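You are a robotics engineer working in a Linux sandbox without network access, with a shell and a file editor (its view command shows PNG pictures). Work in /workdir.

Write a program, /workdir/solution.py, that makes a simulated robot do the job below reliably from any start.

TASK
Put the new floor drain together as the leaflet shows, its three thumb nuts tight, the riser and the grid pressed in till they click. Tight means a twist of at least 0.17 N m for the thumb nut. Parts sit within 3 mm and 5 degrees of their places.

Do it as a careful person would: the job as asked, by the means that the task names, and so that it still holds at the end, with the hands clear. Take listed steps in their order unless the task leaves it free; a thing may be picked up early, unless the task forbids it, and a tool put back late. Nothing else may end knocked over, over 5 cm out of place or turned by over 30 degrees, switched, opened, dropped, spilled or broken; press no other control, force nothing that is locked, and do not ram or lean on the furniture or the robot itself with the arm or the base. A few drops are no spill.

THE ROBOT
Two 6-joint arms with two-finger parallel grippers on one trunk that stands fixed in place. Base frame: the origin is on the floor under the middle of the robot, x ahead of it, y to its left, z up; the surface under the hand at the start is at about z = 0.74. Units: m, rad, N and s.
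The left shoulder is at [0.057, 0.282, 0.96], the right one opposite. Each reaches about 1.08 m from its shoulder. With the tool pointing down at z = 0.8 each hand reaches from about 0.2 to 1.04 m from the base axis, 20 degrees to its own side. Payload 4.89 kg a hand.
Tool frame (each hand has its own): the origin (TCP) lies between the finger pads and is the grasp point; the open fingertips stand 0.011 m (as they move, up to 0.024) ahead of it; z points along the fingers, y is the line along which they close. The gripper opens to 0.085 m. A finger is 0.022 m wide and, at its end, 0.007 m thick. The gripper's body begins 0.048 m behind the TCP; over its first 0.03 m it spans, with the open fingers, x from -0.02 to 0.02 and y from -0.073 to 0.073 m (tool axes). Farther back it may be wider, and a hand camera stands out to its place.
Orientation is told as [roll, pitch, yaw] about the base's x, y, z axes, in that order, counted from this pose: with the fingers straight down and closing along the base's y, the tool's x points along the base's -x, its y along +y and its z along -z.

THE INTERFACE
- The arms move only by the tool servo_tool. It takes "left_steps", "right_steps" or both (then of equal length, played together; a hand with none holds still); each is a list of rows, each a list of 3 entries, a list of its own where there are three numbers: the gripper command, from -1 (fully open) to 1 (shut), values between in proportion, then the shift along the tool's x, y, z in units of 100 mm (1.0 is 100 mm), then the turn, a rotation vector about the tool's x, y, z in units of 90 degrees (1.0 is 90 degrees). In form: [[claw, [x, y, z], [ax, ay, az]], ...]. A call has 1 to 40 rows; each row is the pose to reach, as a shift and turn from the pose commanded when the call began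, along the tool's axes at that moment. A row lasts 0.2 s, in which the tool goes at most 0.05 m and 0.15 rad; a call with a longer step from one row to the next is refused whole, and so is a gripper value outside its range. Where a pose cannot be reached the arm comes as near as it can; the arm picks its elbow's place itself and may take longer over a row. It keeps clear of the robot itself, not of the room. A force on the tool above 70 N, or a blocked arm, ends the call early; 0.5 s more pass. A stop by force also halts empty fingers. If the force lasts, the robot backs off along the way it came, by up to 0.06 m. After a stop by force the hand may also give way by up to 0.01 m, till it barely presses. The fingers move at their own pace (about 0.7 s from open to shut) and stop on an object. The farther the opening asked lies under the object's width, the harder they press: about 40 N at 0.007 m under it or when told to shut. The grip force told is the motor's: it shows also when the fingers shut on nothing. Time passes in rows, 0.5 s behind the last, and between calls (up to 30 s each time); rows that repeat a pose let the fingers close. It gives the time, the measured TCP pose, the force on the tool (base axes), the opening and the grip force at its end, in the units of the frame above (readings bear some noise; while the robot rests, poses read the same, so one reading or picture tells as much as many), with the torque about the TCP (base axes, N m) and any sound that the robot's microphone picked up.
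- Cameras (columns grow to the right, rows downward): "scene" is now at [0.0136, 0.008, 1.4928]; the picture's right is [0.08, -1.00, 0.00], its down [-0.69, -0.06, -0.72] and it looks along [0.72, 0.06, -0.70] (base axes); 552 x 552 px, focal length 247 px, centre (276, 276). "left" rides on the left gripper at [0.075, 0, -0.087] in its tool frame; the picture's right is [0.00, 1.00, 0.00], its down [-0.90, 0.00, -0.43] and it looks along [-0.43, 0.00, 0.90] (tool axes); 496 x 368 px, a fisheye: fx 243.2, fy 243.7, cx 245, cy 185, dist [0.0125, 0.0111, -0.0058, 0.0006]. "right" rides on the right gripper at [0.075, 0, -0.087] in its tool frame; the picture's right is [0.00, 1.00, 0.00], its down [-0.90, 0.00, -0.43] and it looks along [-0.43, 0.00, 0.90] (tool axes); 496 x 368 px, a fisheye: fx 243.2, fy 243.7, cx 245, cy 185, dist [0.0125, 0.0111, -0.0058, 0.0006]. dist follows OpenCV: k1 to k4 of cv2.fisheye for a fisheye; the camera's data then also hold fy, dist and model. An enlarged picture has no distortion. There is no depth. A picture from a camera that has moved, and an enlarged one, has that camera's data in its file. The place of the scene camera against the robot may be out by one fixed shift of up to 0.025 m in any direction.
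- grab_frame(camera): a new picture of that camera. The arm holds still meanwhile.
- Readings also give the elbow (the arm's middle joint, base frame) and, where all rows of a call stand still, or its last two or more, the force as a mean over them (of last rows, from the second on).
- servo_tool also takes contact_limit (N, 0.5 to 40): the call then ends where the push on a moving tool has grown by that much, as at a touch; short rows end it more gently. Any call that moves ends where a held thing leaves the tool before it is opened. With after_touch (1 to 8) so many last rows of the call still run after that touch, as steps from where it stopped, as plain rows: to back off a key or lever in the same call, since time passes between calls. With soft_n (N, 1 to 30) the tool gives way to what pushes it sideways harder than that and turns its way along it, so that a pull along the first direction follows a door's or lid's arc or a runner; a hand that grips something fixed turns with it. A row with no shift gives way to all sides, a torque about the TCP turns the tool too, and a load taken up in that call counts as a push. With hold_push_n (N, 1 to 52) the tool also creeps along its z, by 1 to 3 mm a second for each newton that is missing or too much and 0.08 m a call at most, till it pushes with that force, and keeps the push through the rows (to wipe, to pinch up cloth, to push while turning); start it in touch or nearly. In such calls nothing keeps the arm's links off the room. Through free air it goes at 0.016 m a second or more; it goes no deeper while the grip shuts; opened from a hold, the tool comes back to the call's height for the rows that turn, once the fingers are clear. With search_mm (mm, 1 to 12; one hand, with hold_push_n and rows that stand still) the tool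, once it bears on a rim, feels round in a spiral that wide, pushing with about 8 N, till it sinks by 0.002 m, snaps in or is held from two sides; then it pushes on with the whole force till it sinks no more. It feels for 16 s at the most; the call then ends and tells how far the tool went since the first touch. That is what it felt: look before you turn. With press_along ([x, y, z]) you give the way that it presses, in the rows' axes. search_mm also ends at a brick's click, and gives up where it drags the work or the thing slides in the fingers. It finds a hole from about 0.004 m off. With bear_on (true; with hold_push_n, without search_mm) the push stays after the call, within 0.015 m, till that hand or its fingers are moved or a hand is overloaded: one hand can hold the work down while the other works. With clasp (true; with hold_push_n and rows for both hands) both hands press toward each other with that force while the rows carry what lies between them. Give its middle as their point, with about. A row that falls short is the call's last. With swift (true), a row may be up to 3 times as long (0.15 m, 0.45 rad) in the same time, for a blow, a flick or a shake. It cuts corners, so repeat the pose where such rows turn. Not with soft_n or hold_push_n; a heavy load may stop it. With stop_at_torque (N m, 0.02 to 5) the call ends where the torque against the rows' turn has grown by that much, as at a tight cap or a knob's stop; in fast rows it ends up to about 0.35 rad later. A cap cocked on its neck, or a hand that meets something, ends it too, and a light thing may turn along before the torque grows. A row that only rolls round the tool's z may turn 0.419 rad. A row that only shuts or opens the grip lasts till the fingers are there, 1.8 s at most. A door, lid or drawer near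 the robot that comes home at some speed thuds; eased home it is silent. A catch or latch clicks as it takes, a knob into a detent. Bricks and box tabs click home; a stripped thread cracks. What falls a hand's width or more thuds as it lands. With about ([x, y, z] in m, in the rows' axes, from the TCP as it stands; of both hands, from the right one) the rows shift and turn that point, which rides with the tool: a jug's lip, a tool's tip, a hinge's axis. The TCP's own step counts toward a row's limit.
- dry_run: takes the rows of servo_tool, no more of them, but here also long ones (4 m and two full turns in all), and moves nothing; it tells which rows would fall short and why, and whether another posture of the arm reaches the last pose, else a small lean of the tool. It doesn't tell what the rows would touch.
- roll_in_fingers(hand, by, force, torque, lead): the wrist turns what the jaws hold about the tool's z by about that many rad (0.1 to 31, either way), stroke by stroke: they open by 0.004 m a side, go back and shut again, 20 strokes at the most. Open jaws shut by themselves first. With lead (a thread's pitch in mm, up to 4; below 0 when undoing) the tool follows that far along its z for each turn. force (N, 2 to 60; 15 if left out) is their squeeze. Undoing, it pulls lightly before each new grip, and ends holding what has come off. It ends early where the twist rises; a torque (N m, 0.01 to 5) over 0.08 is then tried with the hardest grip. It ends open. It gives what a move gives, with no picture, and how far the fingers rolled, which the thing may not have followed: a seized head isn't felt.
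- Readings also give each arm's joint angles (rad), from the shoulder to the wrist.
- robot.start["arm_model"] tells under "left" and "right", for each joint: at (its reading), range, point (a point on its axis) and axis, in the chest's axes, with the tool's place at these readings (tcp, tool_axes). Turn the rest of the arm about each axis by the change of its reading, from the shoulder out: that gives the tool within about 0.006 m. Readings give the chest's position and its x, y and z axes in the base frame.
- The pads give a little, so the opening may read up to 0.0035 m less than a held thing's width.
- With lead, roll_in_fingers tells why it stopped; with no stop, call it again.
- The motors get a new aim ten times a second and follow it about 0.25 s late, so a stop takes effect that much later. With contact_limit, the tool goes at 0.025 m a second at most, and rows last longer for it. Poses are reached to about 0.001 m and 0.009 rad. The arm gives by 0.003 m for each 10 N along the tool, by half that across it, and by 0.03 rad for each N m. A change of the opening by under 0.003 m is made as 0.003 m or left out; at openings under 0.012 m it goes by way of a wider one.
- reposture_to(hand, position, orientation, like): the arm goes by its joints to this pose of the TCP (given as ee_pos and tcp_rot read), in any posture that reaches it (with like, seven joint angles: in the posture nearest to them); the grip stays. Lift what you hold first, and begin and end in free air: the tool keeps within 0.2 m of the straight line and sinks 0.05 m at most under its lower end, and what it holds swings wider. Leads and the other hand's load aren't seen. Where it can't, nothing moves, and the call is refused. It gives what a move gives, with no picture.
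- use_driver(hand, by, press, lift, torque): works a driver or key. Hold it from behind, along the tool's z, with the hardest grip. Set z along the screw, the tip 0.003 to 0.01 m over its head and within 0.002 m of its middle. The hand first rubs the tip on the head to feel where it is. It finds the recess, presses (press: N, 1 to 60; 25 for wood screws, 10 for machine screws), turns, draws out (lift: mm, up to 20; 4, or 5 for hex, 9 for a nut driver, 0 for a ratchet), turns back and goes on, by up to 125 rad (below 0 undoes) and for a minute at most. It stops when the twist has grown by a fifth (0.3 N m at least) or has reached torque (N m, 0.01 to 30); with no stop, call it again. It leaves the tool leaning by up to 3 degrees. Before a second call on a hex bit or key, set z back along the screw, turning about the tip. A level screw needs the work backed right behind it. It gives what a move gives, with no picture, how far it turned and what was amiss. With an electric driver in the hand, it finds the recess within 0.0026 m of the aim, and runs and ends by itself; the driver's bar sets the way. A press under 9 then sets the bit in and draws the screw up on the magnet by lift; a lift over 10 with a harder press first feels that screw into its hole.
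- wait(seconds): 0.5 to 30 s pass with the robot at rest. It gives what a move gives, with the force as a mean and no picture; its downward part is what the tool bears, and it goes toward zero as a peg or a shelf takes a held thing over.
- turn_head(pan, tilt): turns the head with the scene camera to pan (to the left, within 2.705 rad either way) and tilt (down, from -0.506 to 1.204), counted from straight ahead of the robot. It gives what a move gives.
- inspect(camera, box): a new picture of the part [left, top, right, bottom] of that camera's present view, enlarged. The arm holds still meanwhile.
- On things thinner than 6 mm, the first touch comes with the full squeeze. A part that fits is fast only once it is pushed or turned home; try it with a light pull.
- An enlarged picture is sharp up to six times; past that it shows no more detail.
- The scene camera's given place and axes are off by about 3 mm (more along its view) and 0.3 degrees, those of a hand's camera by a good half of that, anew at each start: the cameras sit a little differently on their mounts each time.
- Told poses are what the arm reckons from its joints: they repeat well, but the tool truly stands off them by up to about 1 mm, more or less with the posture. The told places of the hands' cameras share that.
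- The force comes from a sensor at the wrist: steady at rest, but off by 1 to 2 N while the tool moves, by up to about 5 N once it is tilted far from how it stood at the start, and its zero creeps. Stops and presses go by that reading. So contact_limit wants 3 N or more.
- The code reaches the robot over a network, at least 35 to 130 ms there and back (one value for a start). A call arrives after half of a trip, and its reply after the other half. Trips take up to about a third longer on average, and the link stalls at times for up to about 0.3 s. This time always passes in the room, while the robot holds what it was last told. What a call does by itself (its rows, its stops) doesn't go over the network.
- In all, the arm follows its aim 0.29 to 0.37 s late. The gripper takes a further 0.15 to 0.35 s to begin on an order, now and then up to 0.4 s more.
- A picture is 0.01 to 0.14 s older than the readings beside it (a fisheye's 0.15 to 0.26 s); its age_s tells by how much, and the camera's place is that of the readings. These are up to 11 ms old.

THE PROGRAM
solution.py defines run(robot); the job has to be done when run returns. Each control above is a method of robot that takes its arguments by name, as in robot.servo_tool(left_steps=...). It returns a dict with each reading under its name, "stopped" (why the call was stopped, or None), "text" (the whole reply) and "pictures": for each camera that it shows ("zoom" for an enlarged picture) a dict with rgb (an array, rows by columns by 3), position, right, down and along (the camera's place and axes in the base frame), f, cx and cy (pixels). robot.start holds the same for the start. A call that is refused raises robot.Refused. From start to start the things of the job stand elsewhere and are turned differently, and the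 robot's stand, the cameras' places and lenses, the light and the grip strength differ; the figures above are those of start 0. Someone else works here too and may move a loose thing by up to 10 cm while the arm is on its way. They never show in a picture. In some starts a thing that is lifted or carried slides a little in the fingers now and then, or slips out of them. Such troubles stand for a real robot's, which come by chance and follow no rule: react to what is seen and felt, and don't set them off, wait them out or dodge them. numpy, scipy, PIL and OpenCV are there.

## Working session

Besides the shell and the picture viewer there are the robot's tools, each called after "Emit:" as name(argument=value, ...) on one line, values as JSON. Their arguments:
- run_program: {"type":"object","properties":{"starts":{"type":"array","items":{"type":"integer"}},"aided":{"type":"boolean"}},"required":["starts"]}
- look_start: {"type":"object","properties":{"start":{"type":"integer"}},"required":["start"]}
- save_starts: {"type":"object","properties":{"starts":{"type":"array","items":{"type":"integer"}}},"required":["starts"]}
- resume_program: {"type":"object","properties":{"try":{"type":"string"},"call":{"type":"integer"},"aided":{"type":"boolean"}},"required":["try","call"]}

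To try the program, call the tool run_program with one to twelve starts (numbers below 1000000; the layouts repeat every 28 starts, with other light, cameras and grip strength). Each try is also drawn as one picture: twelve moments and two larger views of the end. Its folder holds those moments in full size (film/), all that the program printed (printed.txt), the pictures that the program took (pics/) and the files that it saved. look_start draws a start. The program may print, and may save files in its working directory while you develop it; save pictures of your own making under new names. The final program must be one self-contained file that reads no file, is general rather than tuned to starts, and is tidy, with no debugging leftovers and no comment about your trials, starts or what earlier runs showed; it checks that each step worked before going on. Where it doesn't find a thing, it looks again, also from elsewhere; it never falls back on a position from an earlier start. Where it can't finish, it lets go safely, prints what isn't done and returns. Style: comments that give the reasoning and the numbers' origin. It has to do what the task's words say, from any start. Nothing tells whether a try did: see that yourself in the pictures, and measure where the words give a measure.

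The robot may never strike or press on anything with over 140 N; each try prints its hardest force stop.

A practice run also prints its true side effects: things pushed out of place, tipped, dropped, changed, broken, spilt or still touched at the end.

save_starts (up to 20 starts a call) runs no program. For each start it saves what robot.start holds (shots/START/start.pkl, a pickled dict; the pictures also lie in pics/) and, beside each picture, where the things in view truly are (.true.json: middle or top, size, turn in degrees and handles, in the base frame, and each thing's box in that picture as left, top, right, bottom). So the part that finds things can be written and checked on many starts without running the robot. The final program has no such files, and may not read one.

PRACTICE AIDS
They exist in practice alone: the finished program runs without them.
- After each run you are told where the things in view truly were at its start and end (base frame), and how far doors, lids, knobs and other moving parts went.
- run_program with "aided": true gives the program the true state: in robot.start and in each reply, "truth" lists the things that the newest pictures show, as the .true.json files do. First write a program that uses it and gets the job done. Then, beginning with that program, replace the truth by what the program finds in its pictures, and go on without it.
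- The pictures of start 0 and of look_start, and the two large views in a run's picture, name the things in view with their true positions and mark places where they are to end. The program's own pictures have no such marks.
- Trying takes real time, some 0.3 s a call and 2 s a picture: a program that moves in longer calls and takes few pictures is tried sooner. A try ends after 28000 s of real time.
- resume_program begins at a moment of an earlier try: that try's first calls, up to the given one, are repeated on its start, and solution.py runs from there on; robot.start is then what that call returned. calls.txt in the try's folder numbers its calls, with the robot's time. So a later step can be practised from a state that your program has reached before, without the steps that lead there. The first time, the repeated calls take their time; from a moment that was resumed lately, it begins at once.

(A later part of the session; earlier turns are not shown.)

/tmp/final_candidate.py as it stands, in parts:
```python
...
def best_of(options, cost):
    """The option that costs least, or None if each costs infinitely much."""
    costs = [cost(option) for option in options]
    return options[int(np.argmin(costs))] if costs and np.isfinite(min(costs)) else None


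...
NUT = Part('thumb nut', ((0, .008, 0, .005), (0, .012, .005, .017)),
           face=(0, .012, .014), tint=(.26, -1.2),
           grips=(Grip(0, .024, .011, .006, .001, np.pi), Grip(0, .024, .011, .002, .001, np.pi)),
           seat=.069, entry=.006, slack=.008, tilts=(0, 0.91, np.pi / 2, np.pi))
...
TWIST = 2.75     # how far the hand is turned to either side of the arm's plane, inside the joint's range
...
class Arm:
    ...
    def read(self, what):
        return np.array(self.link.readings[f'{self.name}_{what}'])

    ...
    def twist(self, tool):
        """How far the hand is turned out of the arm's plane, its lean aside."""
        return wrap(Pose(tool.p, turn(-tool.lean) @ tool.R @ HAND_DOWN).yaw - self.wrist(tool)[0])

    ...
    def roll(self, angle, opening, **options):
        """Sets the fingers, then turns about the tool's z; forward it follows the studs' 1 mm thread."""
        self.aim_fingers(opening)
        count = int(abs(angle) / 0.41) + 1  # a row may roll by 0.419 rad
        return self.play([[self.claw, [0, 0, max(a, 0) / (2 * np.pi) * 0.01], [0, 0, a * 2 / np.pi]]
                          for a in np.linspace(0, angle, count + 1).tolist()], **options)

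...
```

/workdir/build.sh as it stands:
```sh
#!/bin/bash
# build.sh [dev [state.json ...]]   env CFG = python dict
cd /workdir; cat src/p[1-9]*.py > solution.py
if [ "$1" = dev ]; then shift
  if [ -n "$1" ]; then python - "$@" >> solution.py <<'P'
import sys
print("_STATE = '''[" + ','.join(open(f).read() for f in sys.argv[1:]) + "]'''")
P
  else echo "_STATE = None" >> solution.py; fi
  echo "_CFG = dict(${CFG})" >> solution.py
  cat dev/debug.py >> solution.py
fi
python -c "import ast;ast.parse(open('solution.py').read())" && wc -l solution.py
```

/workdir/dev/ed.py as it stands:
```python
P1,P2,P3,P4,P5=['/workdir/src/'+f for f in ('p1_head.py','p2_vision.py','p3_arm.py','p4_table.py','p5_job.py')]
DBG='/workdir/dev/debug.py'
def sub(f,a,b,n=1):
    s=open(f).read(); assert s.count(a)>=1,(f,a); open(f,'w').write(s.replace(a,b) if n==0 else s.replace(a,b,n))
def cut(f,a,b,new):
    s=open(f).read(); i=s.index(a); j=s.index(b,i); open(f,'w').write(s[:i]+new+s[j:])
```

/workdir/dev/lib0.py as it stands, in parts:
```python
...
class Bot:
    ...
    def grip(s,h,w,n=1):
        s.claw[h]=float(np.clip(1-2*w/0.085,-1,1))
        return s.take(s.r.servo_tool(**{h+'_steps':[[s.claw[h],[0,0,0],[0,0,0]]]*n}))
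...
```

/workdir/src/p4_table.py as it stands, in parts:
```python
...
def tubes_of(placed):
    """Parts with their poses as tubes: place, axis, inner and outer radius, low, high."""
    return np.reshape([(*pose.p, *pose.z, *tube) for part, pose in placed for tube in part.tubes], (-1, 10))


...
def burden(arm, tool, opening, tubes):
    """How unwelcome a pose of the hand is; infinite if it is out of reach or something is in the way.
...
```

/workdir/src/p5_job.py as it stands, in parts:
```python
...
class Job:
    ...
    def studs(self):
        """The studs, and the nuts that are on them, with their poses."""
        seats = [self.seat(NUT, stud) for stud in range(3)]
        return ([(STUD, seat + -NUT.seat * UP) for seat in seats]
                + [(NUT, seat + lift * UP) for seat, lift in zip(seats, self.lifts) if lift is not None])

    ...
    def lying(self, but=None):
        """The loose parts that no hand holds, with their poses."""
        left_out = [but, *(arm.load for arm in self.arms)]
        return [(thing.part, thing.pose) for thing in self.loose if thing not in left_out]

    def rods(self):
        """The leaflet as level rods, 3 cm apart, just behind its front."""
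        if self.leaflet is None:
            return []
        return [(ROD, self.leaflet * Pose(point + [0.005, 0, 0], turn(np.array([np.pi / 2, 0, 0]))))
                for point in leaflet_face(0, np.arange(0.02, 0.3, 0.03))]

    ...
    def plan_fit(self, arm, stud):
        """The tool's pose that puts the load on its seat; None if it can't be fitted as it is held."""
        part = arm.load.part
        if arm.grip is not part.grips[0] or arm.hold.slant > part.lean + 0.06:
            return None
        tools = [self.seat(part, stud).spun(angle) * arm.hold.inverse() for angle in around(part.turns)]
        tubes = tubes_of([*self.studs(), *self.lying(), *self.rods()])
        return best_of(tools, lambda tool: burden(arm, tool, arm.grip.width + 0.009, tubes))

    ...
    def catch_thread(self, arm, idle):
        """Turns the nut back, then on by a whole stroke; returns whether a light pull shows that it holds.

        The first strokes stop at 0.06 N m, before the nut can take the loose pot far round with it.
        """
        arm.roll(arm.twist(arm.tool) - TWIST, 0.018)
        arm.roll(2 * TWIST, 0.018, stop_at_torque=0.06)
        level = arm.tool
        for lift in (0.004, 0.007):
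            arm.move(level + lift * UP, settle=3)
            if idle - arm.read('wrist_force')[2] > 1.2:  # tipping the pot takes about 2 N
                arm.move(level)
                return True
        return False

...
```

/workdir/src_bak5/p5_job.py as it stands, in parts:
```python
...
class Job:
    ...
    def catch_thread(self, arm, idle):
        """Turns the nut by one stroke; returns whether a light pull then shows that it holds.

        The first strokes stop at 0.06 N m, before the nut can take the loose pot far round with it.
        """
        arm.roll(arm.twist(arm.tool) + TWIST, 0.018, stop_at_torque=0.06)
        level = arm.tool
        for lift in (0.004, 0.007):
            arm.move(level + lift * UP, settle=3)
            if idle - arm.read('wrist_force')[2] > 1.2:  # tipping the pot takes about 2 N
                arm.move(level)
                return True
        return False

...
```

```bash
cd /workdir && sed -n 655,663p src_bak5/p5_job.py && sed -n 512,523p src_bak5/p5_job.py && python - <<'P'
exec(open('/workdir/dev/ed.py').read())
sub(P5,'''        """Turns the nut back, then on by a whole stroke; returns whether a light pull shows that it holds.
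''','''        """Turns the nut by one stroke; returns whether a light pull then shows that it holds.
''')
sub(P5,'''        arm.roll(arm.twist(arm.tool) - TWIST, 0.018)
        arm.roll(2 * TWIST, 0.018, stop_at_torque=0.06)
        level''','''        arm.roll(arm.twist(arm.tool) + TWIST, 0.018, stop_at_torque=0.06)
        level''')
sub(P5,'''        tubes = tubes_of([*self.studs(), *self.lying(), *self.rods()])
        return best_of(tools, lambda tool: burden(arm, tool, arm.grip.width + 0.009, tubes))''','''        if part is NUT:  # the wrist is wound back beforehand: a nut turned back on its stud takes the pot along
            return best_of(tools, lambda tool: abs(arm.twist(tool) - 2.6))
        tubes = tubes_of([*self.studs(), *self.lying(), *self.rods()])
        return best_of(tools, lambda tool: burden(arm, tool, arm.grip.width + 0.009, tubes))''')
P
CFG="" ./build.sh dev; grep -h "bars" runs/050*/log.txt | cut -c1-120
```

```text
    def catch_thread(self, arm, idle):
        """Turns the nut by one stroke; returns whether a light pull then shows that it holds.

        The first strokes stop at 0.06 N m, before the nut can take the loose pot far round with it.
        """
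        arm.roll(arm.twist(arm.tool) + TWIST, 0.018, stop_at_torque=0.06)
        level = arm.tool
        for lift in (0.004, 0.007):
            arm.move(level + lift * UP, settle=3)

    def plan_fit(self, arm, stud):
        """The tool's pose that puts the load on its seat; None if it can't be fitted as it is held."""
        part = arm.load.part
        if arm.grip is not part.grips[0] or arm.hold.slant > part.lean + 0.06:
            return None
        tools = [self.seat(part, stud).spun(angle) * arm.hold.inverse() for angle in around(part.turns)]
        if part is NUT:
            return best_of(tools, lambda tool: abs(arm.twist(tool) - 2.6))
        tubes = tubes_of([*self.studs(), *self.lying(), *self.rods()])
        return best_of(tools, lambda tool: burden(arm, tool, arm.grip.width + 0.009, tubes))

2000 solution.py
## 1036.7 bars 57.0 err [ 0.5  0.1 -0. ] tilt 0 yaw -33.0
## 1053.5 bars 34.3 err [ 0.  -0.6 -0.4] tilt 0 yaw -56.0
## 830.9 bars 66.5 err [ 0.1 -0.2  0.4] tilt 0 yaw 67.0
## 849.1 bars 60.0 err [ 0.2 -0.3 -0.3] tilt 1 yaw 60.0
## 748.4 bars 48.3 err [-0.8 -0.2 -0.1] tilt 0 yaw -42.0
## 766.3 bars 1.2 err [ 0.1 -0.4 -0.1] tilt 0 yaw 1.0
```

Emit:
run_program(starts=[224,225,226,227,228,229,230,231,232,233,242,243], aided=true)

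```text
start 224: the program ran to its end; ended at 827 s after 417 calls; force stops 0; side effects: none; picture: runs/051_start224/film.png
truly, at the start (base frame, m): drain pot middle [0.772, 0.075, 0.777], turned -168.0 degrees; trap cup middle [0.828, 0.248, 0.762], turned 159.0 degrees; flange seal middle [0.84, -0.139, 0.754], turned -82.0 degrees; clamp ring middle [0.698, 0.415, 0.756], turned -105.0 degrees; hair sieve middle [0.935, 0.151, 0.754], turned 8.0 degrees; thumb nut middle [0.957, 0.347, 0.748], turned 156.0 degrees; thumb nut middle [0.742, 0.253, 0.748], turned 103.0 degrees; thumb nut middle [0.603, 0.079, 0.748], turned 147.0 degrees; drain riser middle [0.684, -0.116, 0.782], turned 87.0 degrees; drain grid middle [0.696, -0.251, 0.748], turned 94.0 degrees; ring rest middle [0.698, 0.415, 0.746], turned -105.0 degrees; seal rest middle [0.84, -0.139, 0.746], turned -82.0 degrees
truly, at the end (base frame, m): drain pot middle [0.773, 0.073, 0.777], turned -169.0 degrees; trap cup middle [0.771, 0.084, 0.766], turned 140.0 degrees; clamp ring middle [0.771, 0.084, 0.805], turned -49.0 degrees; hair sieve middle [0.77, 0.084, 0.82], turned 13.0 degrees; thumb nut middle [0.832, 0.063, 0.817], turned 68.0 degrees; thumb nut middle [0.759, 0.147, 0.817], turned 33.0 degrees; thumb nut middle [0.723, 0.042, 0.817], turned 40.0 degrees; drain riser middle [0.771, 0.084, 0.8], turned 87.0 degrees; drain grid middle [0.771, 0.084, 0.846], turned 100.0 degrees; ring rest middle [0.698, 0.415, 0.746], turned -105.0 degrees
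745.2 The riser has clicked in.
819.8 The grid has clicked in.
827.0 The drain is put together.

start 225: the program ran to its end; ended at 658 s after 406 calls; force stops 1, the hardest at 70 N; side effects: drain riser on the floor; picture: runs/051_start225/film.png
truly, at the start (base frame, m): drain pot middle [0.863, 0.062, 0.777], turned -90.0 degrees; trap cup middle [1.04, 0.004, 0.762], turned -44.0 degrees; flange seal middle [0.928, -0.163, 0.754], turned -97.0 degrees; clamp ring middle [0.902, 0.372, 0.756], turned -64.0 degrees; hair sieve middle [1.078, 0.265, 0.754], turned -14.0 degrees; thumb nut middle [0.942, 0.175, 0.748], turned -96.0 degrees; thumb nut middle [0.808, 0.199, 0.748], turned 2.0 degrees; thumb nut middle [0.722, 0.132, 0.748], turned -173.0 degrees; drain riser middle [0.759, -0.166, 0.782], turned 114.0 degrees; drain grid middle [0.86, -0.368, 0.748], turned 120.0 degrees
truly, at the end (base frame, m): drain pot middle [0.751, -0.308, 0.777], turned -76.0 degrees; trap cup middle [0.74, -0.311, 0.766], turned 13.0 degrees; flange seal middle [0.741, -0.311, 0.798], turned -81.0 degrees; clamp ring middle [0.741, -0.311, 0.819], turned -45.0 degrees; hair sieve middle [1.078, 0.265, 0.754], turned -14.0 degrees; thumb nut middle [0.942, 0.175, 0.748], turned -96.0 degrees; thumb nut middle [0.808, 0.199, 0.748], turned 2.0 degrees; thumb nut middle [0.722, 0.132, 0.748], turned -173.0 degrees; drain riser middle [0.285, 0.075, 0.037], turned -19.0 degrees; drain grid middle [0.86, -0.368, 0.748], turned 120.0 degrees; ring rest middle [0.902, 0.374, 0.746], turned -64.0 degrees
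657.7 Not done: fit the clamp ring, start a thumb nut, start a thumb nut, start a thumb nut, tighten a thumb nut, tighten a thumb nut, tighten a thumb nut, fit the riser, press the riser in, fit the sieve, press the grid in.

start 226: the program ran to its end; ended at 752 s after 384 calls; force stops 0; side effects: none; picture: runs/051_start226/film.png
truly, at the start (base frame, m): drain pot middle [0.74, -0.019, 0.777], turned -102.0 degrees; trap cup middle [0.917, -0.099, 0.762], turned -80.0 degrees; flange seal middle [0.871, -0.232, 0.754], turned -77.0 degrees; clamp ring middle [0.71, 0.256, 0.756], turned -95.0 degrees; hair sieve middle [1.018, 0.203, 0.754], turned 79.0 degrees; thumb nut middle [0.629, 0.113, 0.748], turned 129.0 degrees; thumb nut middle [0.665, -0.169, 0.748], turned 80.0 degrees; thumb nut middle [0.835, 0.144, 0.748], turned -4.0 degrees; drain riser middle [0.677, -0.27, 0.782], turned -157.0 degrees; drain grid middle [0.68, -0.467, 0.748], turned -91.0 degrees; ring rest middle [0.71, 0.256, 0.746], turned -95.0 degrees; seal rest middle [0.871, -0.232, 0.746], turned -77.0 degrees
truly, at the end (base frame, m): drain pot middle [0.744, -0.02, 0.777], turned -106.0 degrees; trap cup middle [0.733, -0.017, 0.766], turned -156.0 degrees; flange seal middle [0.733, -0.017, 0.798], turned -103.0 degrees; clamp ring middle [0.733, -0.017, 0.805], turned -106.0 degrees; hair sieve middle [0.733, -0.017, 0.82], turned 92.0 degrees; thumb nut middle [0.671, 0.001, 0.817], turned 20.0 degrees; thumb nut middle [0.748, -0.079, 0.817], turned 72.0 degrees; thumb nut middle [0.779, 0.028, 0.817], turned -134.0 degrees; drain riser middle [0.733, -0.017, 0.8], turned 167.0 degrees; drain grid middle [0.733, -0.017, 0.846], turned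 -106.0 degrees; ring rest middle [0.71, 0.256, 0.746], turned -95.0 degrees
655.7 The riser has clicked in.
745.2 The grid has clicked in.
752.0 The drain is put together.

start 227: the program ran to its end; ended at 735 s after 367 calls; force stops 0; side effects: none; picture: runs/051_start227/film.png
truly, at the start (base frame, m): drain pot middle [0.817, -0.049, 0.777], turned -84.0 degrees; trap cup middle [0.665, -0.041, 0.762], turned -137.0 degrees; flange seal middle [0.848, -0.21, 0.754], turned -90.0 degrees; clamp ring middle [0.736, 0.313, 0.756], turned -73.0 degrees; hair sieve middle [0.863, 0.103, 0.754], turned -1.0 degrees; thumb nut middle [0.638, 0.092, 0.748], turned 70.0 degrees; thumb nut middle [0.875, 0.222, 0.748], turned -177.0 degrees; thumb nut middle [0.689, -0.158, 0.748], turned 54.0 degrees; drain riser middle [0.692, -0.262, 0.782], turned -30.0 degrees; drain grid middle [0.857, -0.46, 0.748], turned 173.0 degrees; seal rest middle [0.848, -0.21, 0.746], turned -90.0 degrees; ring rest middle [0.736, 0.313, 0.746], turned -73.0 degrees
truly, at the end (base frame, m): drain pot middle [0.815, -0.051, 0.777], turned -87.0 degrees; trap cup middle [0.804, -0.051, 0.766], turned -133.0 degrees; flange seal middle [0.804, -0.051, 0.798], turned -98.0 degrees; clamp ring middle [0.804, -0.051, 0.805], turned -86.0 degrees; hair sieve middle [0.804, -0.051, 0.82], turned 1.0 degrees; thumb nut middle [0.833, 0.006, 0.817], turned -65.0 degrees; thumb nut middle [0.839, -0.105, 0.817], turned 109.0 degrees; thumb nut middle [0.74, -0.054, 0.817], turned 55.0 degrees; drain riser middle [0.804, -0.051, 0.8], turned -46.0 degrees; drain grid middle [0.804, -0.051, 0.846], turned -178.0 degrees; ring rest middle [0.736, 0.313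, 0.746], turned -73.0 degrees; seal rest middle [0.848, -0.214, 0.746], turned -90.0 degrees
641.8 The riser has clicked in.
727.9 The grid has clicked in.
734.7 The drain is put together.

start 228: the program ran to its end; ended at 764 s after 388 calls; force stops 0; side effects: none; picture: runs/051_start228/film.png
truly, at the start (base frame, m): drain pot middle [0.769, -0.06, 0.777], turned -90.0 degrees; trap cup middle [0.62, -0.099, 0.762], turned -9.0 degrees; flange seal middle [0.858, -0.304, 0.754], turned -63.0 degrees; clamp ring middle [0.838, 0.232, 0.756], turned -90.0 degrees; hair sieve middle [0.922, -0.061, 0.754], turned -101.0 degrees; thumb nut middle [0.685, 0.072, 0.748], turned 156.0 degrees; thumb nut middle [0.625, -0.167, 0.748], turned 101.0 degrees; thumb nut middle [0.646, 0.005, 0.748], turned -21.0 degrees; drain riser middle [0.679, -0.272, 0.782], turned -127.0 degrees; drain grid middle [0.672, -0.461, 0.748], turned 147.0 degrees; ring rest middle [0.838, 0.232, 0.746], turned -90.0 degrees
truly, at the end (base frame, m): drain pot middle [0.768, -0.065, 0.777], turned -95.0 degrees; trap cup middle [0.757, -0.064, 0.766], turned 75.0 degrees; flange seal middle [0.757, -0.065, 0.798], turned -77.0 degrees; clamp ring middle [0.757, -0.064, 0.805], turned -95.0 degrees; hair sieve middle [0.757, -0.065, 0.82], turned -135.0 degrees; thumb nut middle [0.794, -0.012, 0.817], turned 33.0 degrees; thumb nut middle [0.784, -0.122, 0.817], turned 63.0 degrees; thumb nut middle [0.693, -0.059, 0.817], turned -93.0 degrees; drain riser middle [0.757, -0.064, 0.8], turned -151.0 degrees; drain grid middle [0.757, -0.064, 0.846], turned 175.0 degrees; seal rest middle [0.858, -0.304, 0.746], turned -63.0 degrees; ring rest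 middle [0.838, 0.232, 0.746], turned -90.0 degrees
673.6 The riser has clicked in.
757.4 The grid has clicked in.
764.3 The drain is put together.

start 229: the program ran to its end; ended at 1023 s after 509 calls; force stops 0; side effects: none; picture: runs/051_start229/film.png
truly, at the start (base frame, m): drain pot middle [0.856, 0.016, 0.777], turned -99.0 degrees; trap cup middle [0.73, 0.193, 0.762], turned -118.0 degrees; flange seal middle [0.887, -0.174, 0.754], turned -98.0 degrees; clamp ring middle [0.741, 0.347, 0.756], turned -88.0 degrees; hair sieve middle [0.879, 0.306, 0.754], turned -4.0 degrees; thumb nut middle [0.613, 0.299, 0.748], turned -27.0 degrees; thumb nut middle [0.65, 0.202, 0.748], turned -32.0 degrees; thumb nut middle [0.689, -0.004, 0.748], turned 19.0 degrees; drain riser middle [0.697, -0.29, 0.782], turned 85.0 degrees; drain grid middle [0.678, -0.137, 0.748], turned 81.0 degrees; ring rest middle [0.741, 0.347, 0.746], turned -88.0 degrees
truly, at the end (base frame, m): drain pot middle [0.843, 0.015, 0.777], turned -109.0 degrees; trap cup middle [0.832, 0.019, 0.766], turned -137.0 degrees; clamp ring middle [0.832, 0.019, 0.805], turned -109.0 degrees; hair sieve middle [0.832, 0.02, 0.82], turned -3.0 degrees; thumb nut middle [0.88, 0.061, 0.817], turned -135.0 degrees; thumb nut middle [0.844, -0.044, 0.817], turned -110.0 degrees; thumb nut middle [0.771, 0.04, 0.817], turned -62.0 degrees; drain riser middle [0.832, 0.019, 0.8], turned 48.0 degrees; drain grid middle [0.832, 0.019, 0.846], turned 71.0 degrees; ring rest middle [0.741, 0.347, 0.746], turned -88.0 degrees
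928.2 The riser has clicked in.
1015.0 The grid has clicked in.
1022.8 The drain is put together.

start 230: the program ran to its end; ended at 755 s after 383 calls; force stops 0; side effects: none; picture: runs/051_start230/film.png
truly, at the start (base frame, m): drain pot middle [0.793, 0.091, 0.777], turned 86.0 degrees; trap cup middle [0.701, 0.256, 0.762], turned -44.0 degrees; flange seal middle [0.884, -0.123, 0.754], turned -71.0 degrees; clamp ring middle [0.706, 0.4, 0.756], turned -94.0 degrees; hair sieve middle [0.915, 0.267, 0.754], turned 57.0 degrees; thumb nut middle [0.827, 0.291, 0.748], turned -12.0 degrees; thumb nut middle [0.954, 0.174, 0.748], turned -142.0 degrees; thumb nut middle [0.609, 0.145, 0.748], turned -156.0 degrees; drain riser middle [0.698, -0.15, 0.782], turned 21.0 degrees; drain grid middle [0.695, -0.304, 0.748], turned 159.0 degrees; ring rest middle [0.706, 0.4, 0.746], turned -94.0 degrees; seal rest middle [0.884, -0.123, 0.746], turned -71.0 degrees
truly, at the end (base frame, m): drain pot middle [0.792, 0.081, 0.777], turned 82.0 degrees; trap cup middle [0.803, 0.079, 0.766], turned -52.0 degrees; flange seal middle [0.802, 0.079, 0.798], turned -68.0 degrees; clamp ring middle [0.803, 0.079, 0.805], turned -158.0 degrees; hair sieve middle [0.802, 0.08, 0.82], turned 59.0 degrees; thumb nut middle [0.779, 0.139, 0.817], turned -100.0 degrees; thumb nut middle [0.866, 0.071, 0.817], turned 75.0 degrees; thumb nut middle [0.764, 0.029, 0.817], turned 61.0 degrees; drain riser middle [0.803, 0.079, 0.8], turned 33.0 degrees; drain grid middle [0.803, 0.079, 0.846], turned 172.0 degrees; ring rest middle [0.706, 0.4, 0.746], turned -94.0 degrees
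669.3 The riser has clicked in.
747.5 The grid has clicked in.
754.9 The drain is put together.

start 231: the program ran to its end; ended at 876 s after 483 calls; force stops 0; side effects: none; picture: runs/051_start231/film.png
truly, at the start (base frame, m): drain pot middle [0.833, -0.098, 0.777], turned -84.0 degrees; trap cup middle [0.674, -0.035, 0.762], turned 23.0 degrees; flange seal middle [0.874, -0.272, 0.754], turned -98.0 degrees; clamp ring middle [0.738, 0.269, 0.756], turned -88.0 degrees; hair sieve middle [0.934, 0.13, 0.754], turned 76.0 degrees; thumb nut middle [0.674, -0.24, 0.748], turned 48.0 degrees; thumb nut middle [0.723, 0.056, 0.748], turned -39.0 degrees; thumb nut middle [0.981, -0.076, 0.748], turned -121.0 degrees; drain riser middle [0.965, -0.429, 0.782], turned 137.0 degrees; drain grid middle [0.747, -0.479, 0.748], turned -14.0 degrees; ring rest middle [0.738, 0.269, 0.746], turned -88.0 degrees; seal rest middle [0.874, -0.272, 0.746], turned -98.0 degrees
truly, at the end (base frame, m): drain pot middle [0.809, -0.079, 0.777], turned -92.0 degrees; trap cup middle [0.798, -0.079, 0.766], turned 14.0 degrees; flange seal middle [0.797, -0.08, 0.798], turned -112.0 degrees; clamp ring middle [0.797, -0.079, 0.805], turned -92.0 degrees; hair sieve middle [0.797, -0.079, 0.82], turned 74.0 degrees; thumb nut middle [0.733, -0.077, 0.817], turned -14.0 degrees; thumb nut middle [0.831, -0.024, 0.817], turned 174.0 degrees; thumb nut middle [0.827, -0.135, 0.817], turned 122.0 degrees; drain riser middle [0.797, -0.079, 0.8], turned 103.0 degrees; drain grid middle [0.797, -0.079, 0.846], turned -2.0 degrees; ring rest middle [0.738, 0.269, 0.746], turned -88.0 degrees; seal rest middle [0.874, -0.271, 0.746], turned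 -98.0 degrees
785.7 The riser has clicked in.
869.3 The grid has clicked in.
875.5 The drain is put together.

start 232: the program ran to its end; ended at 793 s after 406 calls; force stops 0; side effects: none; picture: runs/051_start232/film.png
truly, at the start (base frame, m): drain pot middle [0.81, -0.091, 0.777], turned -90.0 degrees; trap cup middle [1.042, 0.132, 0.762], turned -101.0 degrees; flange seal middle [0.903, -0.307, 0.754], turned -87.0 degrees; clamp ring middle [0.776, 0.218, 0.756], turned -58.0 degrees; hair sieve middle [0.982, -0.055, 0.754], turned -32.0 degrees; thumb nut middle [0.672, -0.148, 0.748], turned -163.0 degrees; thumb nut middle [0.882, 0.031, 0.748], turned 149.0 degrees; thumb nut middle [0.798, 0.051, 0.748], turned -6.0 degrees; drain riser middle [0.747, -0.284, 0.782], turned -10.0 degrees; drain grid middle [0.802, -0.45, 0.748], turned -33.0 degrees; ring rest middle [0.776, 0.218, 0.746], turned -58.0 degrees; seal rest middle [0.903, -0.307, 0.746], turned -87.0 degrees
truly, at the end (base frame, m): drain pot middle [0.811, -0.093, 0.777], turned -94.0 degrees; trap cup middle [0.8, -0.093, 0.766], turned -92.0 degrees; flange seal middle [0.8, -0.092, 0.798], turned -102.0 degrees; clamp ring middle [0.799, -0.092, 0.805], turned 26.0 degrees; hair sieve middle [0.799, -0.092, 0.82], turned -107.0 degrees; thumb nut middle [0.736, -0.087, 0.817], turned 138.0 degrees; thumb nut middle [0.827, -0.15, 0.817], turned 73.0 degrees; thumb nut middle [0.836, -0.04, 0.817], turned -171.0 degrees; drain riser middle [0.799, -0.092, 0.8], turned -35.0 degrees; drain grid middle [0.799, -0.092, 0.846], turned -4.0 degrees; ring rest middle [0.776, 0.218, 0.746], turned -58.0 degrees; seal rest middle [0.903, -0.307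, 0.746], turned -87.0 degrees
668.0 The riser has clicked in.
785.7 The grid has clicked in.
792.6 The drain is put together.

start 233: the program ran to its end; ended at 757 s after 375 calls; force stops 0; side effects: none; picture: runs/051_start233/film.png
truly, at the start (base frame, m): drain pot middle [0.764, 0.026, 0.777], turned -175.0 degrees; trap cup middle [0.914, 0.086, 0.762], turned 9.0 degrees; flange seal middle [0.858, -0.255, 0.754], turned -110.0 degrees; clamp ring middle [0.674, 0.28, 0.756], turned -82.0 degrees; hair sieve middle [0.945, 0.234, 0.754], turned -63.0 degrees; thumb nut middle [0.639, 0.127, 0.748], turned 162.0 degrees; thumb nut middle [0.651, -0.118, 0.748], turned 101.0 degrees; thumb nut middle [0.708, -0.121, 0.748], turned 8.0 degrees; drain riser middle [0.702, -0.212, 0.782], turned -1.0 degrees; drain grid middle [0.75, -0.474, 0.748], turned 67.0 degrees; ring rest middle [0.674, 0.28, 0.746], turned -82.0 degrees
truly, at the end (base frame, m): drain pot middle [0.759, 0.021, 0.777], turned 179.0 degrees; trap cup middle [0.76, 0.033, 0.766], turned -20.0 degrees; flange seal middle [0.759, 0.032, 0.798], turned -111.0 degrees; clamp ring middle [0.76, 0.033, 0.805], turned -60.0 degrees; hair sieve middle [0.759, 0.032, 0.82], turned -65.0 degrees; thumb nut middle [0.761, 0.097, 0.817], turned 70.0 degrees; thumb nut middle [0.815, 0.0, 0.817], turned 39.0 degrees; thumb nut middle [0.704, 0.002, 0.817], turned 32.0 degrees; drain riser middle [0.76, 0.033, 0.8], turned -2.0 degrees; drain grid middle [0.76, 0.033, 0.846], turned 89.0 degrees; ring rest middle [0.674, 0.28, 0.746], turned -82.0 degrees; seal rest middle [0.858, -0.255, 0.746], turned -110.0 degrees
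665.6 The riser has clicked in.
749.6 The grid has clicked in.
756.5 The drain is put together.

start 242: the program ran to its end; ended at 740 s after 362 calls; force stops 0; side effects: none; picture: runs/051_start242/film.png
truly, at the start (base frame, m): drain pot middle [0.819, 0.063, 0.777], turned -86.0 degrees; trap cup middle [0.632, 0.267, 0.762], turned 82.0 degrees; flange seal middle [0.827, -0.117, 0.754], turned -90.0 degrees; clamp ring middle [0.74, 0.423, 0.756], turned -72.0 degrees; hair sieve middle [0.839, 0.253, 0.754], turned -153.0 degrees; thumb nut middle [0.666, -0.076, 0.748], turned -34.0 degrees; thumb nut middle [0.736, 0.292, 0.748], turned 137.0 degrees; thumb nut middle [0.682, 0.014, 0.748], turned -165.0 degrees; drain riser middle [0.665, -0.165, 0.782], turned -90.0 degrees; drain grid middle [0.795, -0.266, 0.748], turned -160.0 degrees; seal rest middle [0.827, -0.117, 0.746], turned -90.0 degrees
truly, at the end (base frame, m): drain pot middle [0.816, 0.058, 0.777], turned -90.0 degrees; trap cup middle [0.805, 0.058, 0.766], turned 13.0 degrees; flange seal middle [0.805, 0.058, 0.798], turned -100.0 degrees; clamp ring middle [0.805, 0.058, 0.805], turned -90.0 degrees; hair sieve middle [0.806, 0.058, 0.82], turned -154.0 degrees; thumb nut middle [0.837, 0.003, 0.817], turned -33.0 degrees; thumb nut middle [0.837, 0.114, 0.817], turned 21.0 degrees; thumb nut middle [0.741, 0.059, 0.817], turned 102.0 degrees; drain riser middle [0.805, 0.058, 0.8], turned -111.0 degrees; drain grid middle [0.805, 0.058, 0.846], turned 179.0 degrees; ring rest middle [0.74, 0.423, 0.746], turned -72.0 degrees
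652.6 The riser has clicked in.
732.9 The grid has clicked in.
740.5 The drain is put together.

start 243: the program ran to its end; ended at 712 s after 364 calls; force stops 0; side effects: none; picture: runs/051_start243/film.png
truly, at the start (base frame, m): drain pot middle [0.775, -0.015, 0.777], turned -87.0 degrees; trap cup middle [0.696, 0.142, 0.762], turned 133.0 degrees; flange seal middle [0.819, -0.192, 0.754], turned -89.0 degrees; clamp ring middle [0.79, 0.313, 0.756], turned -56.0 degrees; hair sieve middle [0.823, 0.138, 0.754], turned 175.0 degrees; thumb nut middle [0.971, 0.055, 0.748], turned 75.0 degrees; thumb nut middle [0.641, 0.02, 0.748], turned 105.0 degrees; thumb nut middle [0.613, 0.095, 0.748], turned 92.0 degrees; drain riser middle [0.668, -0.229, 0.782], turned -55.0 degrees; drain grid middle [0.802, -0.414, 0.748], turned 78.0 degrees; ring rest middle [0.79, 0.313, 0.746], turned -56.0 degrees; seal rest middle [0.819, -0.192, 0.746], turned -89.0 degrees
truly, at the end (base frame, m): drain pot middle [0.775, -0.017, 0.777], turned -92.0 degrees; trap cup middle [0.764, -0.016, 0.766], turned 131.0 degrees; flange seal middle [0.765, -0.017, 0.798], turned -120.0 degrees; clamp ring middle [0.764, -0.016, 0.805], turned -92.0 degrees; hair sieve middle [0.764, -0.016, 0.82], turned 171.0 degrees; thumb nut middle [0.794, -0.073, 0.817], turned -30.0 degrees; thumb nut middle [0.7, -0.013, 0.817], turned 19.0 degrees; thumb nut middle [0.799, 0.038, 0.817], turned -48.0 degrees; drain riser middle [0.764, -0.016, 0.8], turned -77.0 degrees; drain grid middle [0.764, -0.016, 0.846], turned 88.0 degrees; ring rest middle [0.789, 0.313, 0.746], turned -56.0 degrees; seal rest middle [0.82, -0.195, 0.746], turned -88.0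 degrees
623.6 The riser has clicked in.
704.9 The grid has clicked in.
711.9 The drain is put together.
```

```bash
cd /workdir && ./sm 051_start225 | head -50; grep -n "STOP\|HEARD" runs/051_start225/log.txt | grep -v "contact_limit" | cut -c1-300
```

```text
68 outlet 0 -90.0  plan l0 0.0/0.0  plan l0 1.0/1.0
127 d64 cup q=0.89 [0.873,0.214,0.762] tilt=0.0 err [-0.5 0.6 0.3] tilt 0  plan l0 0.0/0.0
171 d91 cup q=0.84 [0.821,0.046,0.767] tilt=0.0 err [0.1 0.3 1.1] tilt 0  plan r0 0.0/0.0
219 d118 seal q=0.76 [0.821,0.046,0.799] tilt=0.0 err [-0.2 -0. -0.6] tilt 1  plan l0 0.0/0.0
264 d145 ring q=0.85 [0.821,0.048,0.808] tilt=1.7 err [0.3 0.3 -0.9] tilt 2  plan r0 0.0/0.0
290 LA: the pot is not where it was.
333 d187 ring q=0.76 [0.878,-0.250,0.805] tilt=0.0 err [-1.2 -0.1 -1.6] tilt 2  plan r0 0.0/0.0  plan r0 0.0/0.0
367 LA: the ring is not where it was.
399 d228 ring q=0.84 [0.726,-0.314,0.808] tilt=4.0 err [-0.7 -0. -0.9] tilt 4  plan r0 0.0/0.0
420 LA: the pot is not where it was.  plan r0 0.0/0.0
450 LA: the ring is not where it was.
482 d282 ring q=0.80 [0.740,-0.309,0.809] tilt=1.2 err [-0.6 0.3 -0.7] tilt 1  plan r0 0.0/0.0
503 LA: the pot is not where it was.
537 LA: the pot is not where it was.
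567 LA: the pot is not where it was.
596 LA: the pot is not where it was.
623 LA: the pot is not where it was.
653 LA: the pot is not where it was.
657 Not done
252:167 t=297.8 r carry<_dropcarry<set_down p=[0.879, -0.31, 0.8088] r=[0.01, -0.01, -0.01] F=[-1.2, 1.0, 2.9] Mz=0.01 w=0.0312 g=42.0  STOP stopped in row 1 (right hand): the force on the tool passed its limit at 70 N (the readings are from after the stop); the commanded pose is now the me 
303:206 t=363.0 r set_fingers<release<set_down p=[0.7392, -0.3701, 0.8562] r=[0.0, 0.0, 0.0] F=[0.1, 0.5, 0.1] Mz=0.01 w=0.0391 g=0.1   HEARD thud, thud
```

View /workdir/runs/051_start225/film.png

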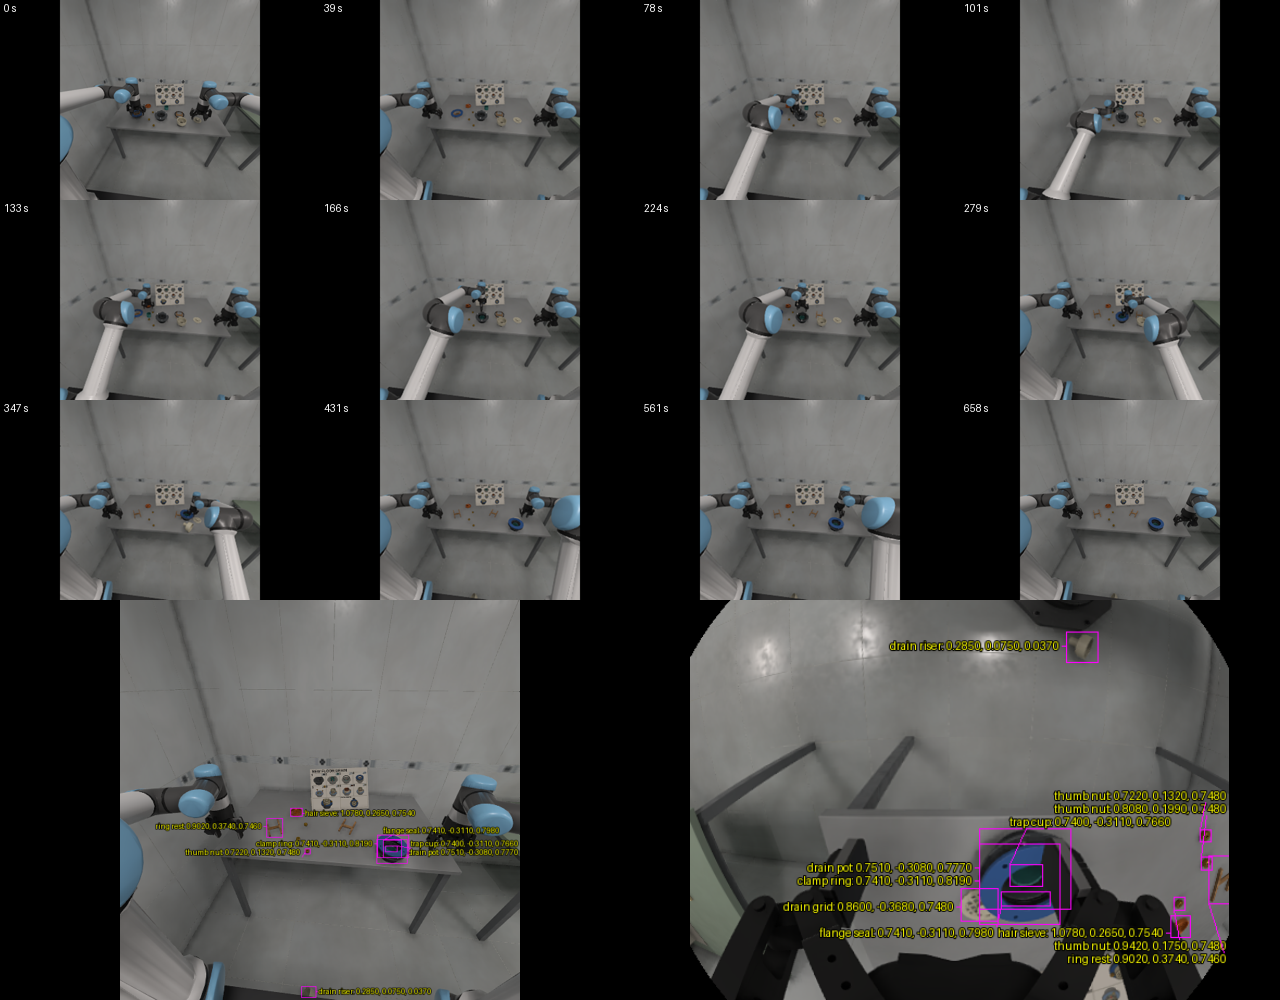

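```bash
cd /workdir && sed -n 186,256p runs/051_start225/log.txt | cut -c1-230
```

```text
   fit clamp ring q=0.92 p=[0.9018, 0.3725, 0.7516] moved(tool)=[-1.7  1.8  0.4] tilt=0.0 err [-0.2  0.5 -0.4] tilt 0 yaw -64.0
   pins yaw=26.0 turned=26.0 k=1.75
123 t=229.6 l grasp<pick<bring p=[0.9019, 0.4329, 0.8062] r=[-0.0, 0.0, 0.0] F=[-0.3, 0.0, 0.3] Mz=0.0 w=0.0464 g=0.0   
124 t=231.6 l grasp<pick<bring p=[0.9018, 0.4328, 0.776] r=[0.0, 0.0, -0.0] F=[-0.1, -0.1, 0.5] Mz=0.0 w=0.0464 g=0.2 {'contact_limit': 5}  
125 t=234.0 l set_fingers<grasp<pick p=[0.9019, 0.4328, 0.7764] r=[0.0, -0.0, -0.0] F=[-0.4, 0.0, 0.4] Mz=-0.01 w=0.0308 g=41.7   
126 t=235.5 l carry<_dropcarry<line_up p=[0.9017, 0.4327, 0.7892] r=[0.0, 0.0, -0.0] F=[0.3, 0.1, -0.7] Mz=-0.02 w=0.0308 g=41.8   
127 t=236.8 l carry<_dropcarry<line_up p=[0.8943, 0.3198, 0.7894] r=[0.0, -0.0, -0.15] F=[0.1, 0.3, -0.7] Mz=-0.02 w=0.0308 g=42.0   
128 t=237.8 l carry<_dropcarry<line_up p=[0.8946, 0.3196, 0.7942] r=[0.0, -0.0, -0.15] F=[0.1, 0.2, -0.4] Mz=-0.03 w=0.0308 g=42.0   
129 t=239.0 l carry<_dropcarry<line_up p=[0.8909, 0.2633, 0.7938] r=[0.01, -0.0, -0.21] F=[0.3, 0.4, -0.8] Mz=-0.01 w=0.0308 g=41.3   
130 t=240.2 l carry<_dropcarry<line_up p=[0.8906, 0.2636, 0.87] r=[0.0, -0.0, -0.22] F=[0.1, 0.2, -0.8] Mz=-0.02 w=0.0308 g=42.5   
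131 t=242.2 l carry<_dropcarry<line_up p=[0.879, 0.071, 0.8702] r=[-0.0, -0.0, -0.45] F=[0.3, 0.5, -0.8] Mz=-0.01 w=0.0308 g=42.0   
132 inspect left sight_load<check_hold<line_up
   fit clamp ring q=0.74 p=[0.8527, 0.0158, 0.8463] moved(tool)=[-0.3 -0.8 -0.8] tilt=0.6 err [ 0.7 -0.1  0.3] tilt 0 yaw -90.0
   pins yaw=0.2 turned=-0.0 k=1.63
133 inspect left sight<sight_drain<line_up
   fit pot q=0.86 p=[0.8215, 0.0469, 0.7401] moved(tool)=[ 0.1 -0.1 -0.3] tilt=0.0 err [-0.5 -0.1  0.6] tilt 0 yaw -90.0
   pins yaw=0.1 turned=0.2 k=1.72
134 t=243.7 l travel<lower<bring p=[0.8481, 0.1025, 0.8706] r=[0.01, 0.0, -0.45] F=[-0.2, 0.3, -1.0] Mz=-0.02 w=0.0308 g=42.1   
135 t=245.3 l lower<bring<fit_part p=[0.8479, 0.101, 0.8448] r=[0.01, 0.0, -0.46] F=[-0.1, 0.3, -0.7] Mz=0.01 w=0.0308 g=41.8   
136 t=247.0 l lower<bring<fit_part p=[0.8476, 0.102, 0.8297] r=[0.01, -0.0, -0.45] F=[0.5, -0.1, -2.5] Mz=0.0 w=0.0308 g=42.0 {'contact_limit': 4} STOP stopped in row 1 (left hand): the force on the tool changed by as much as was 
137 t=248.4 l set_fingers<release<fit_part p=[0.8478, 0.102, 0.8307] r=[0.01, -0.0, -0.45] F=[-0.2, 0.2, 0.4] Mz=-0.02 w=0.0388 g=0.1   
138 t=249.4 l travel<hover<locate p=[0.8471, 0.1019, 0.8681] r=[0.01, -0.0, -0.45] F=[-0.3, 0.7, 0.3] Mz=-0.03 w=0.0388 g=0.1   
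139 t=253.2 l travel<hover<locate p=[0.8181, 0.0274, 0.9107] r=[0.0, 0.01, 1.4] F=[-0.1, 0.3, 0.1] Mz=-0.02 w=0.0851 g=0.1   
140 inspect left locate<fit_part<work
141 t=258.5 l travel<hover<locate p=[0.8286, 0.0588, 0.9101] r=[0.0, -0.0, -1.46] F=[0.0, 0.1, -0.2] Mz=-0.01 w=0.0851 g=0.0   
142 t=260.3 l travel<hover<locate p=[0.8301, 0.0653, 0.9101] r=[-0.0, 0.0, -2.0] F=[0.2, -0.3, 0.4] Mz=-0.01 w=0.0851 g=0.0   
143 inspect left locate<fit_part<work
144 t=264.0 l travel<hover<locate p=[0.8018, 0.0526, 0.91] r=[0.0, 0.0, -0.3] F=[0.3, 0.4, 0.1] Mz=-0.01 w=0.0851 g=0.1   
145 inspect left locate<fit_part<work
## 264.0 discern 145 clamp ring q=0.85 mid=[0.8213, 0.0483, 0.8081] tilt=1.7 err [ 0.3  0.3 -0.9] tilt 2 yaw -90.0 cpu=2.2
   pins yaw=119.9 turned=53.3 k=1.50
## 264.0 >> 145 pick clamp ring
   plan right 0 slant 0.03 lean 0.00 twist -0.35
146 t=272.0 l travel<park<engage p=[0.5503, 0.4201, 0.9991] r=[0.0, 0.0, 0.0] F=[0.0, 0.3, 0.0] Mz=-0.01 w=0.0851 g=0.1   
147 t=275.4 r travel<pick<bring p=[0.8199, -0.0109, 0.8683] r=[-0.02, -0.01, -0.0] F=[-0.2, 0.2, 0.1] Mz=0.02 w=0.0847 g=0.0   
148 t=276.6 r grasp<pick<bring p=[0.8207, -0.0107, 0.8605] r=[-0.02, -0.02, 0.0] F=[-0.4, 0.2, 0.4] Mz=0.01 w=0.046 g=0.1   
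149 t=278.6 r grasp<pick<bring p=[0.8207, -0.0112, 0.8302] r=[-0.02, -0.02, -0.0] F=[-0.3, 0.1, 0.5] Mz=0.01 w=0.046 g=0.1 {'contact_limit': 5}  
150 t=281.0 r set_fingers<grasp<pick p=[0.8206, -0.0111, 0.8302] r=[-0.02, -0.02, -0.0] F=[0.0, 0.2, 0.3] Mz=0.02 w=0.0312 g=41.0   
151 t=282.9 r carry<_dropcarry<line_up p=[0.8203, -0.0117, 0.9229] r=[-0.03, -0.02, -0.0] F=[-0.4, 0.0, -3.3] Mz=0.0 w=0.0312 g=41.2   
152 t=284.1 r carry<_dropcarry<line_up p=[0.8316, 0.0226, 0.92] r=[0.0, 0.0, 0.0] F=[-0.5, -0.1, -3.9] Mz=0.01 w=0.0312 g=40.5   
153 inspect right sight_load<check_hold<line_up
   fit clamp ring q=0.69 p=[0.8305, 0.0834, 0.8969] moved(tool)=[ 1.   0.4 -1.5] tilt=0.3 err [-0.5  0.4 -0.1] tilt 0 yaw -89.0
   pins yaw=120.8 turned=0.6 k=1.67
154 inspect right sight<sight_drain<line_up
   fit pot q=0.11 p=[0.8196, 0.045, 0.7401] moved(tool)=[ 1.9 -1.9  0.1] tilt=0.0 
155 grab_frame right sight<sight_drain<line_up
156 t=287.9 r travel<line_up<_lu p=[0.864, -0.0374, 0.9195] r=[0.0, -0.0, -0.01] F=[-0.2, 0.7, -2.8] Mz=0.01 w=0.0312 g=40.9   
157 inspect right sight_load<check_hold<line_up
   fit clamp ring q=0.72 p=[0.864, 0.0235, 0.8958] moved(tool)=[0.1 0.2 0.5] tilt=0.3 err [-1.1  0.5 -0.2] tilt 1 yaw -90.0
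   pins yaw=120.0 turned=0.2 k=1.69
158 inspect right sight<sight_drain<line_up
   fit pot q=0.10 p=[0.8188, 0.0466, 0.7401] moved(tool)=[ 2.7 -0.3  0.1] tilt=0.0 
159 grab_frame right sight<sight_drain<line_up
160 t=290.7 r travel<line_up<_lu p=[0.8523, -0.1042, 0.8695] r=[-0.01, 0.0, -0.0] F=[0.0, 0.6, -2.9] Mz=0.01 w=0.0312 g=40.7   
161 inspect right sight_load<check_hold<line_up
   fit clamp ring q=0.69 p=[0.8518, -0.0434, 0.8455] moved(tool)=[-0.   0.1 -0.1] tilt=0.2 err [-1.2  0.6  0.5] tilt 0 yaw -90.0
   pins yaw=120.4 turned=-0.0 k=1.68
162 inspect right sight<sight_drain<line_up
   fit pot q=0.11 p=[0.819, 0.0482, 0.7402] moved(tool)=[ 2.5  1.3 -0. ] tilt=0.0 
163 grab_frame right sight<sight_drain<line_up
## 290.7 Looking afresh: the pot is not where it was.
## 290.7 >> 163 free_hands
## 290.7 >> 163 set_down right
164 t=292.8 r carry<_dropcarry<set_down p=[0.8521, -0.1036, 0.86] r=[-0.0, 0.0, -0.0] F=[-0.6, 0.3, -3.2] Mz=0.02 w=0.0312 g=41.2   
165 t=295.5 r carry<_dropcarry<set_down p=[0.8743, -0.3086, 0.8598] r=[-0.01, 0.0, -0.01] F=[-0.3, 0.2, -3.2] Mz=0.0 w=0.0312 g=41.0   
166 t=296.7 r carry<_dropcarry<set_down p=[0.8775, -0.3102, 0.8202] r=[0.01, -0.02, -0.0] F=[-7.5, -3.4, 47.5] Mz=0.06 w=0.0312 g=41.2   
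167 t=297.8 r carry<_dropcarry<set_down p=[0.879, -0.31, 0.8088] r=[0.01, -0.01, -0.01] F=[-1.2, 1.0, 2.9] Mz=0.01 w=0.0312 g=42.0  STOP stopped in row 1 (right hand): the force on the tool passed its limit at 70 N (the readings a
168 t=299.0 r free_hands<_run_code<_run_module_as_main p=[0.8789, -0.3105, 0.8089] r=[0.0, -0.01, -0.01] F=[0.1, 1.0, -1.0] Mz=0.0 w=0.0312 g=42.8 {'contact_limit': 4} STOP stopped in row 1 (right hand): the force on the tool chan
169 t=301.3 r set_fingers<free_hands<_run_code p=[0.8788, -0.3118, 0.8089] r=[0.01, -0.01, -0.01] F=[-0.1, 0.2, 0.3] Mz=0.0 w=0.0407 g=0.2   
170 t=302.7 r travel<park<free_hands p=[0.8783, -0.3121, 0.9233] r=[0.01, -0.02, -0.01] F=[-0.6, 0.2, -0.3] Mz=0.0 w=0.0407 g=0.0   
171 t=305.1 r travel<park<free_hands p=[0.5493, -0.4192, 0.9998] r=[0.0, -0.0, 0.0] F=[-0.2, 0.0, -0.3] Mz=0.0 w=0.0851 g=0.1   
```

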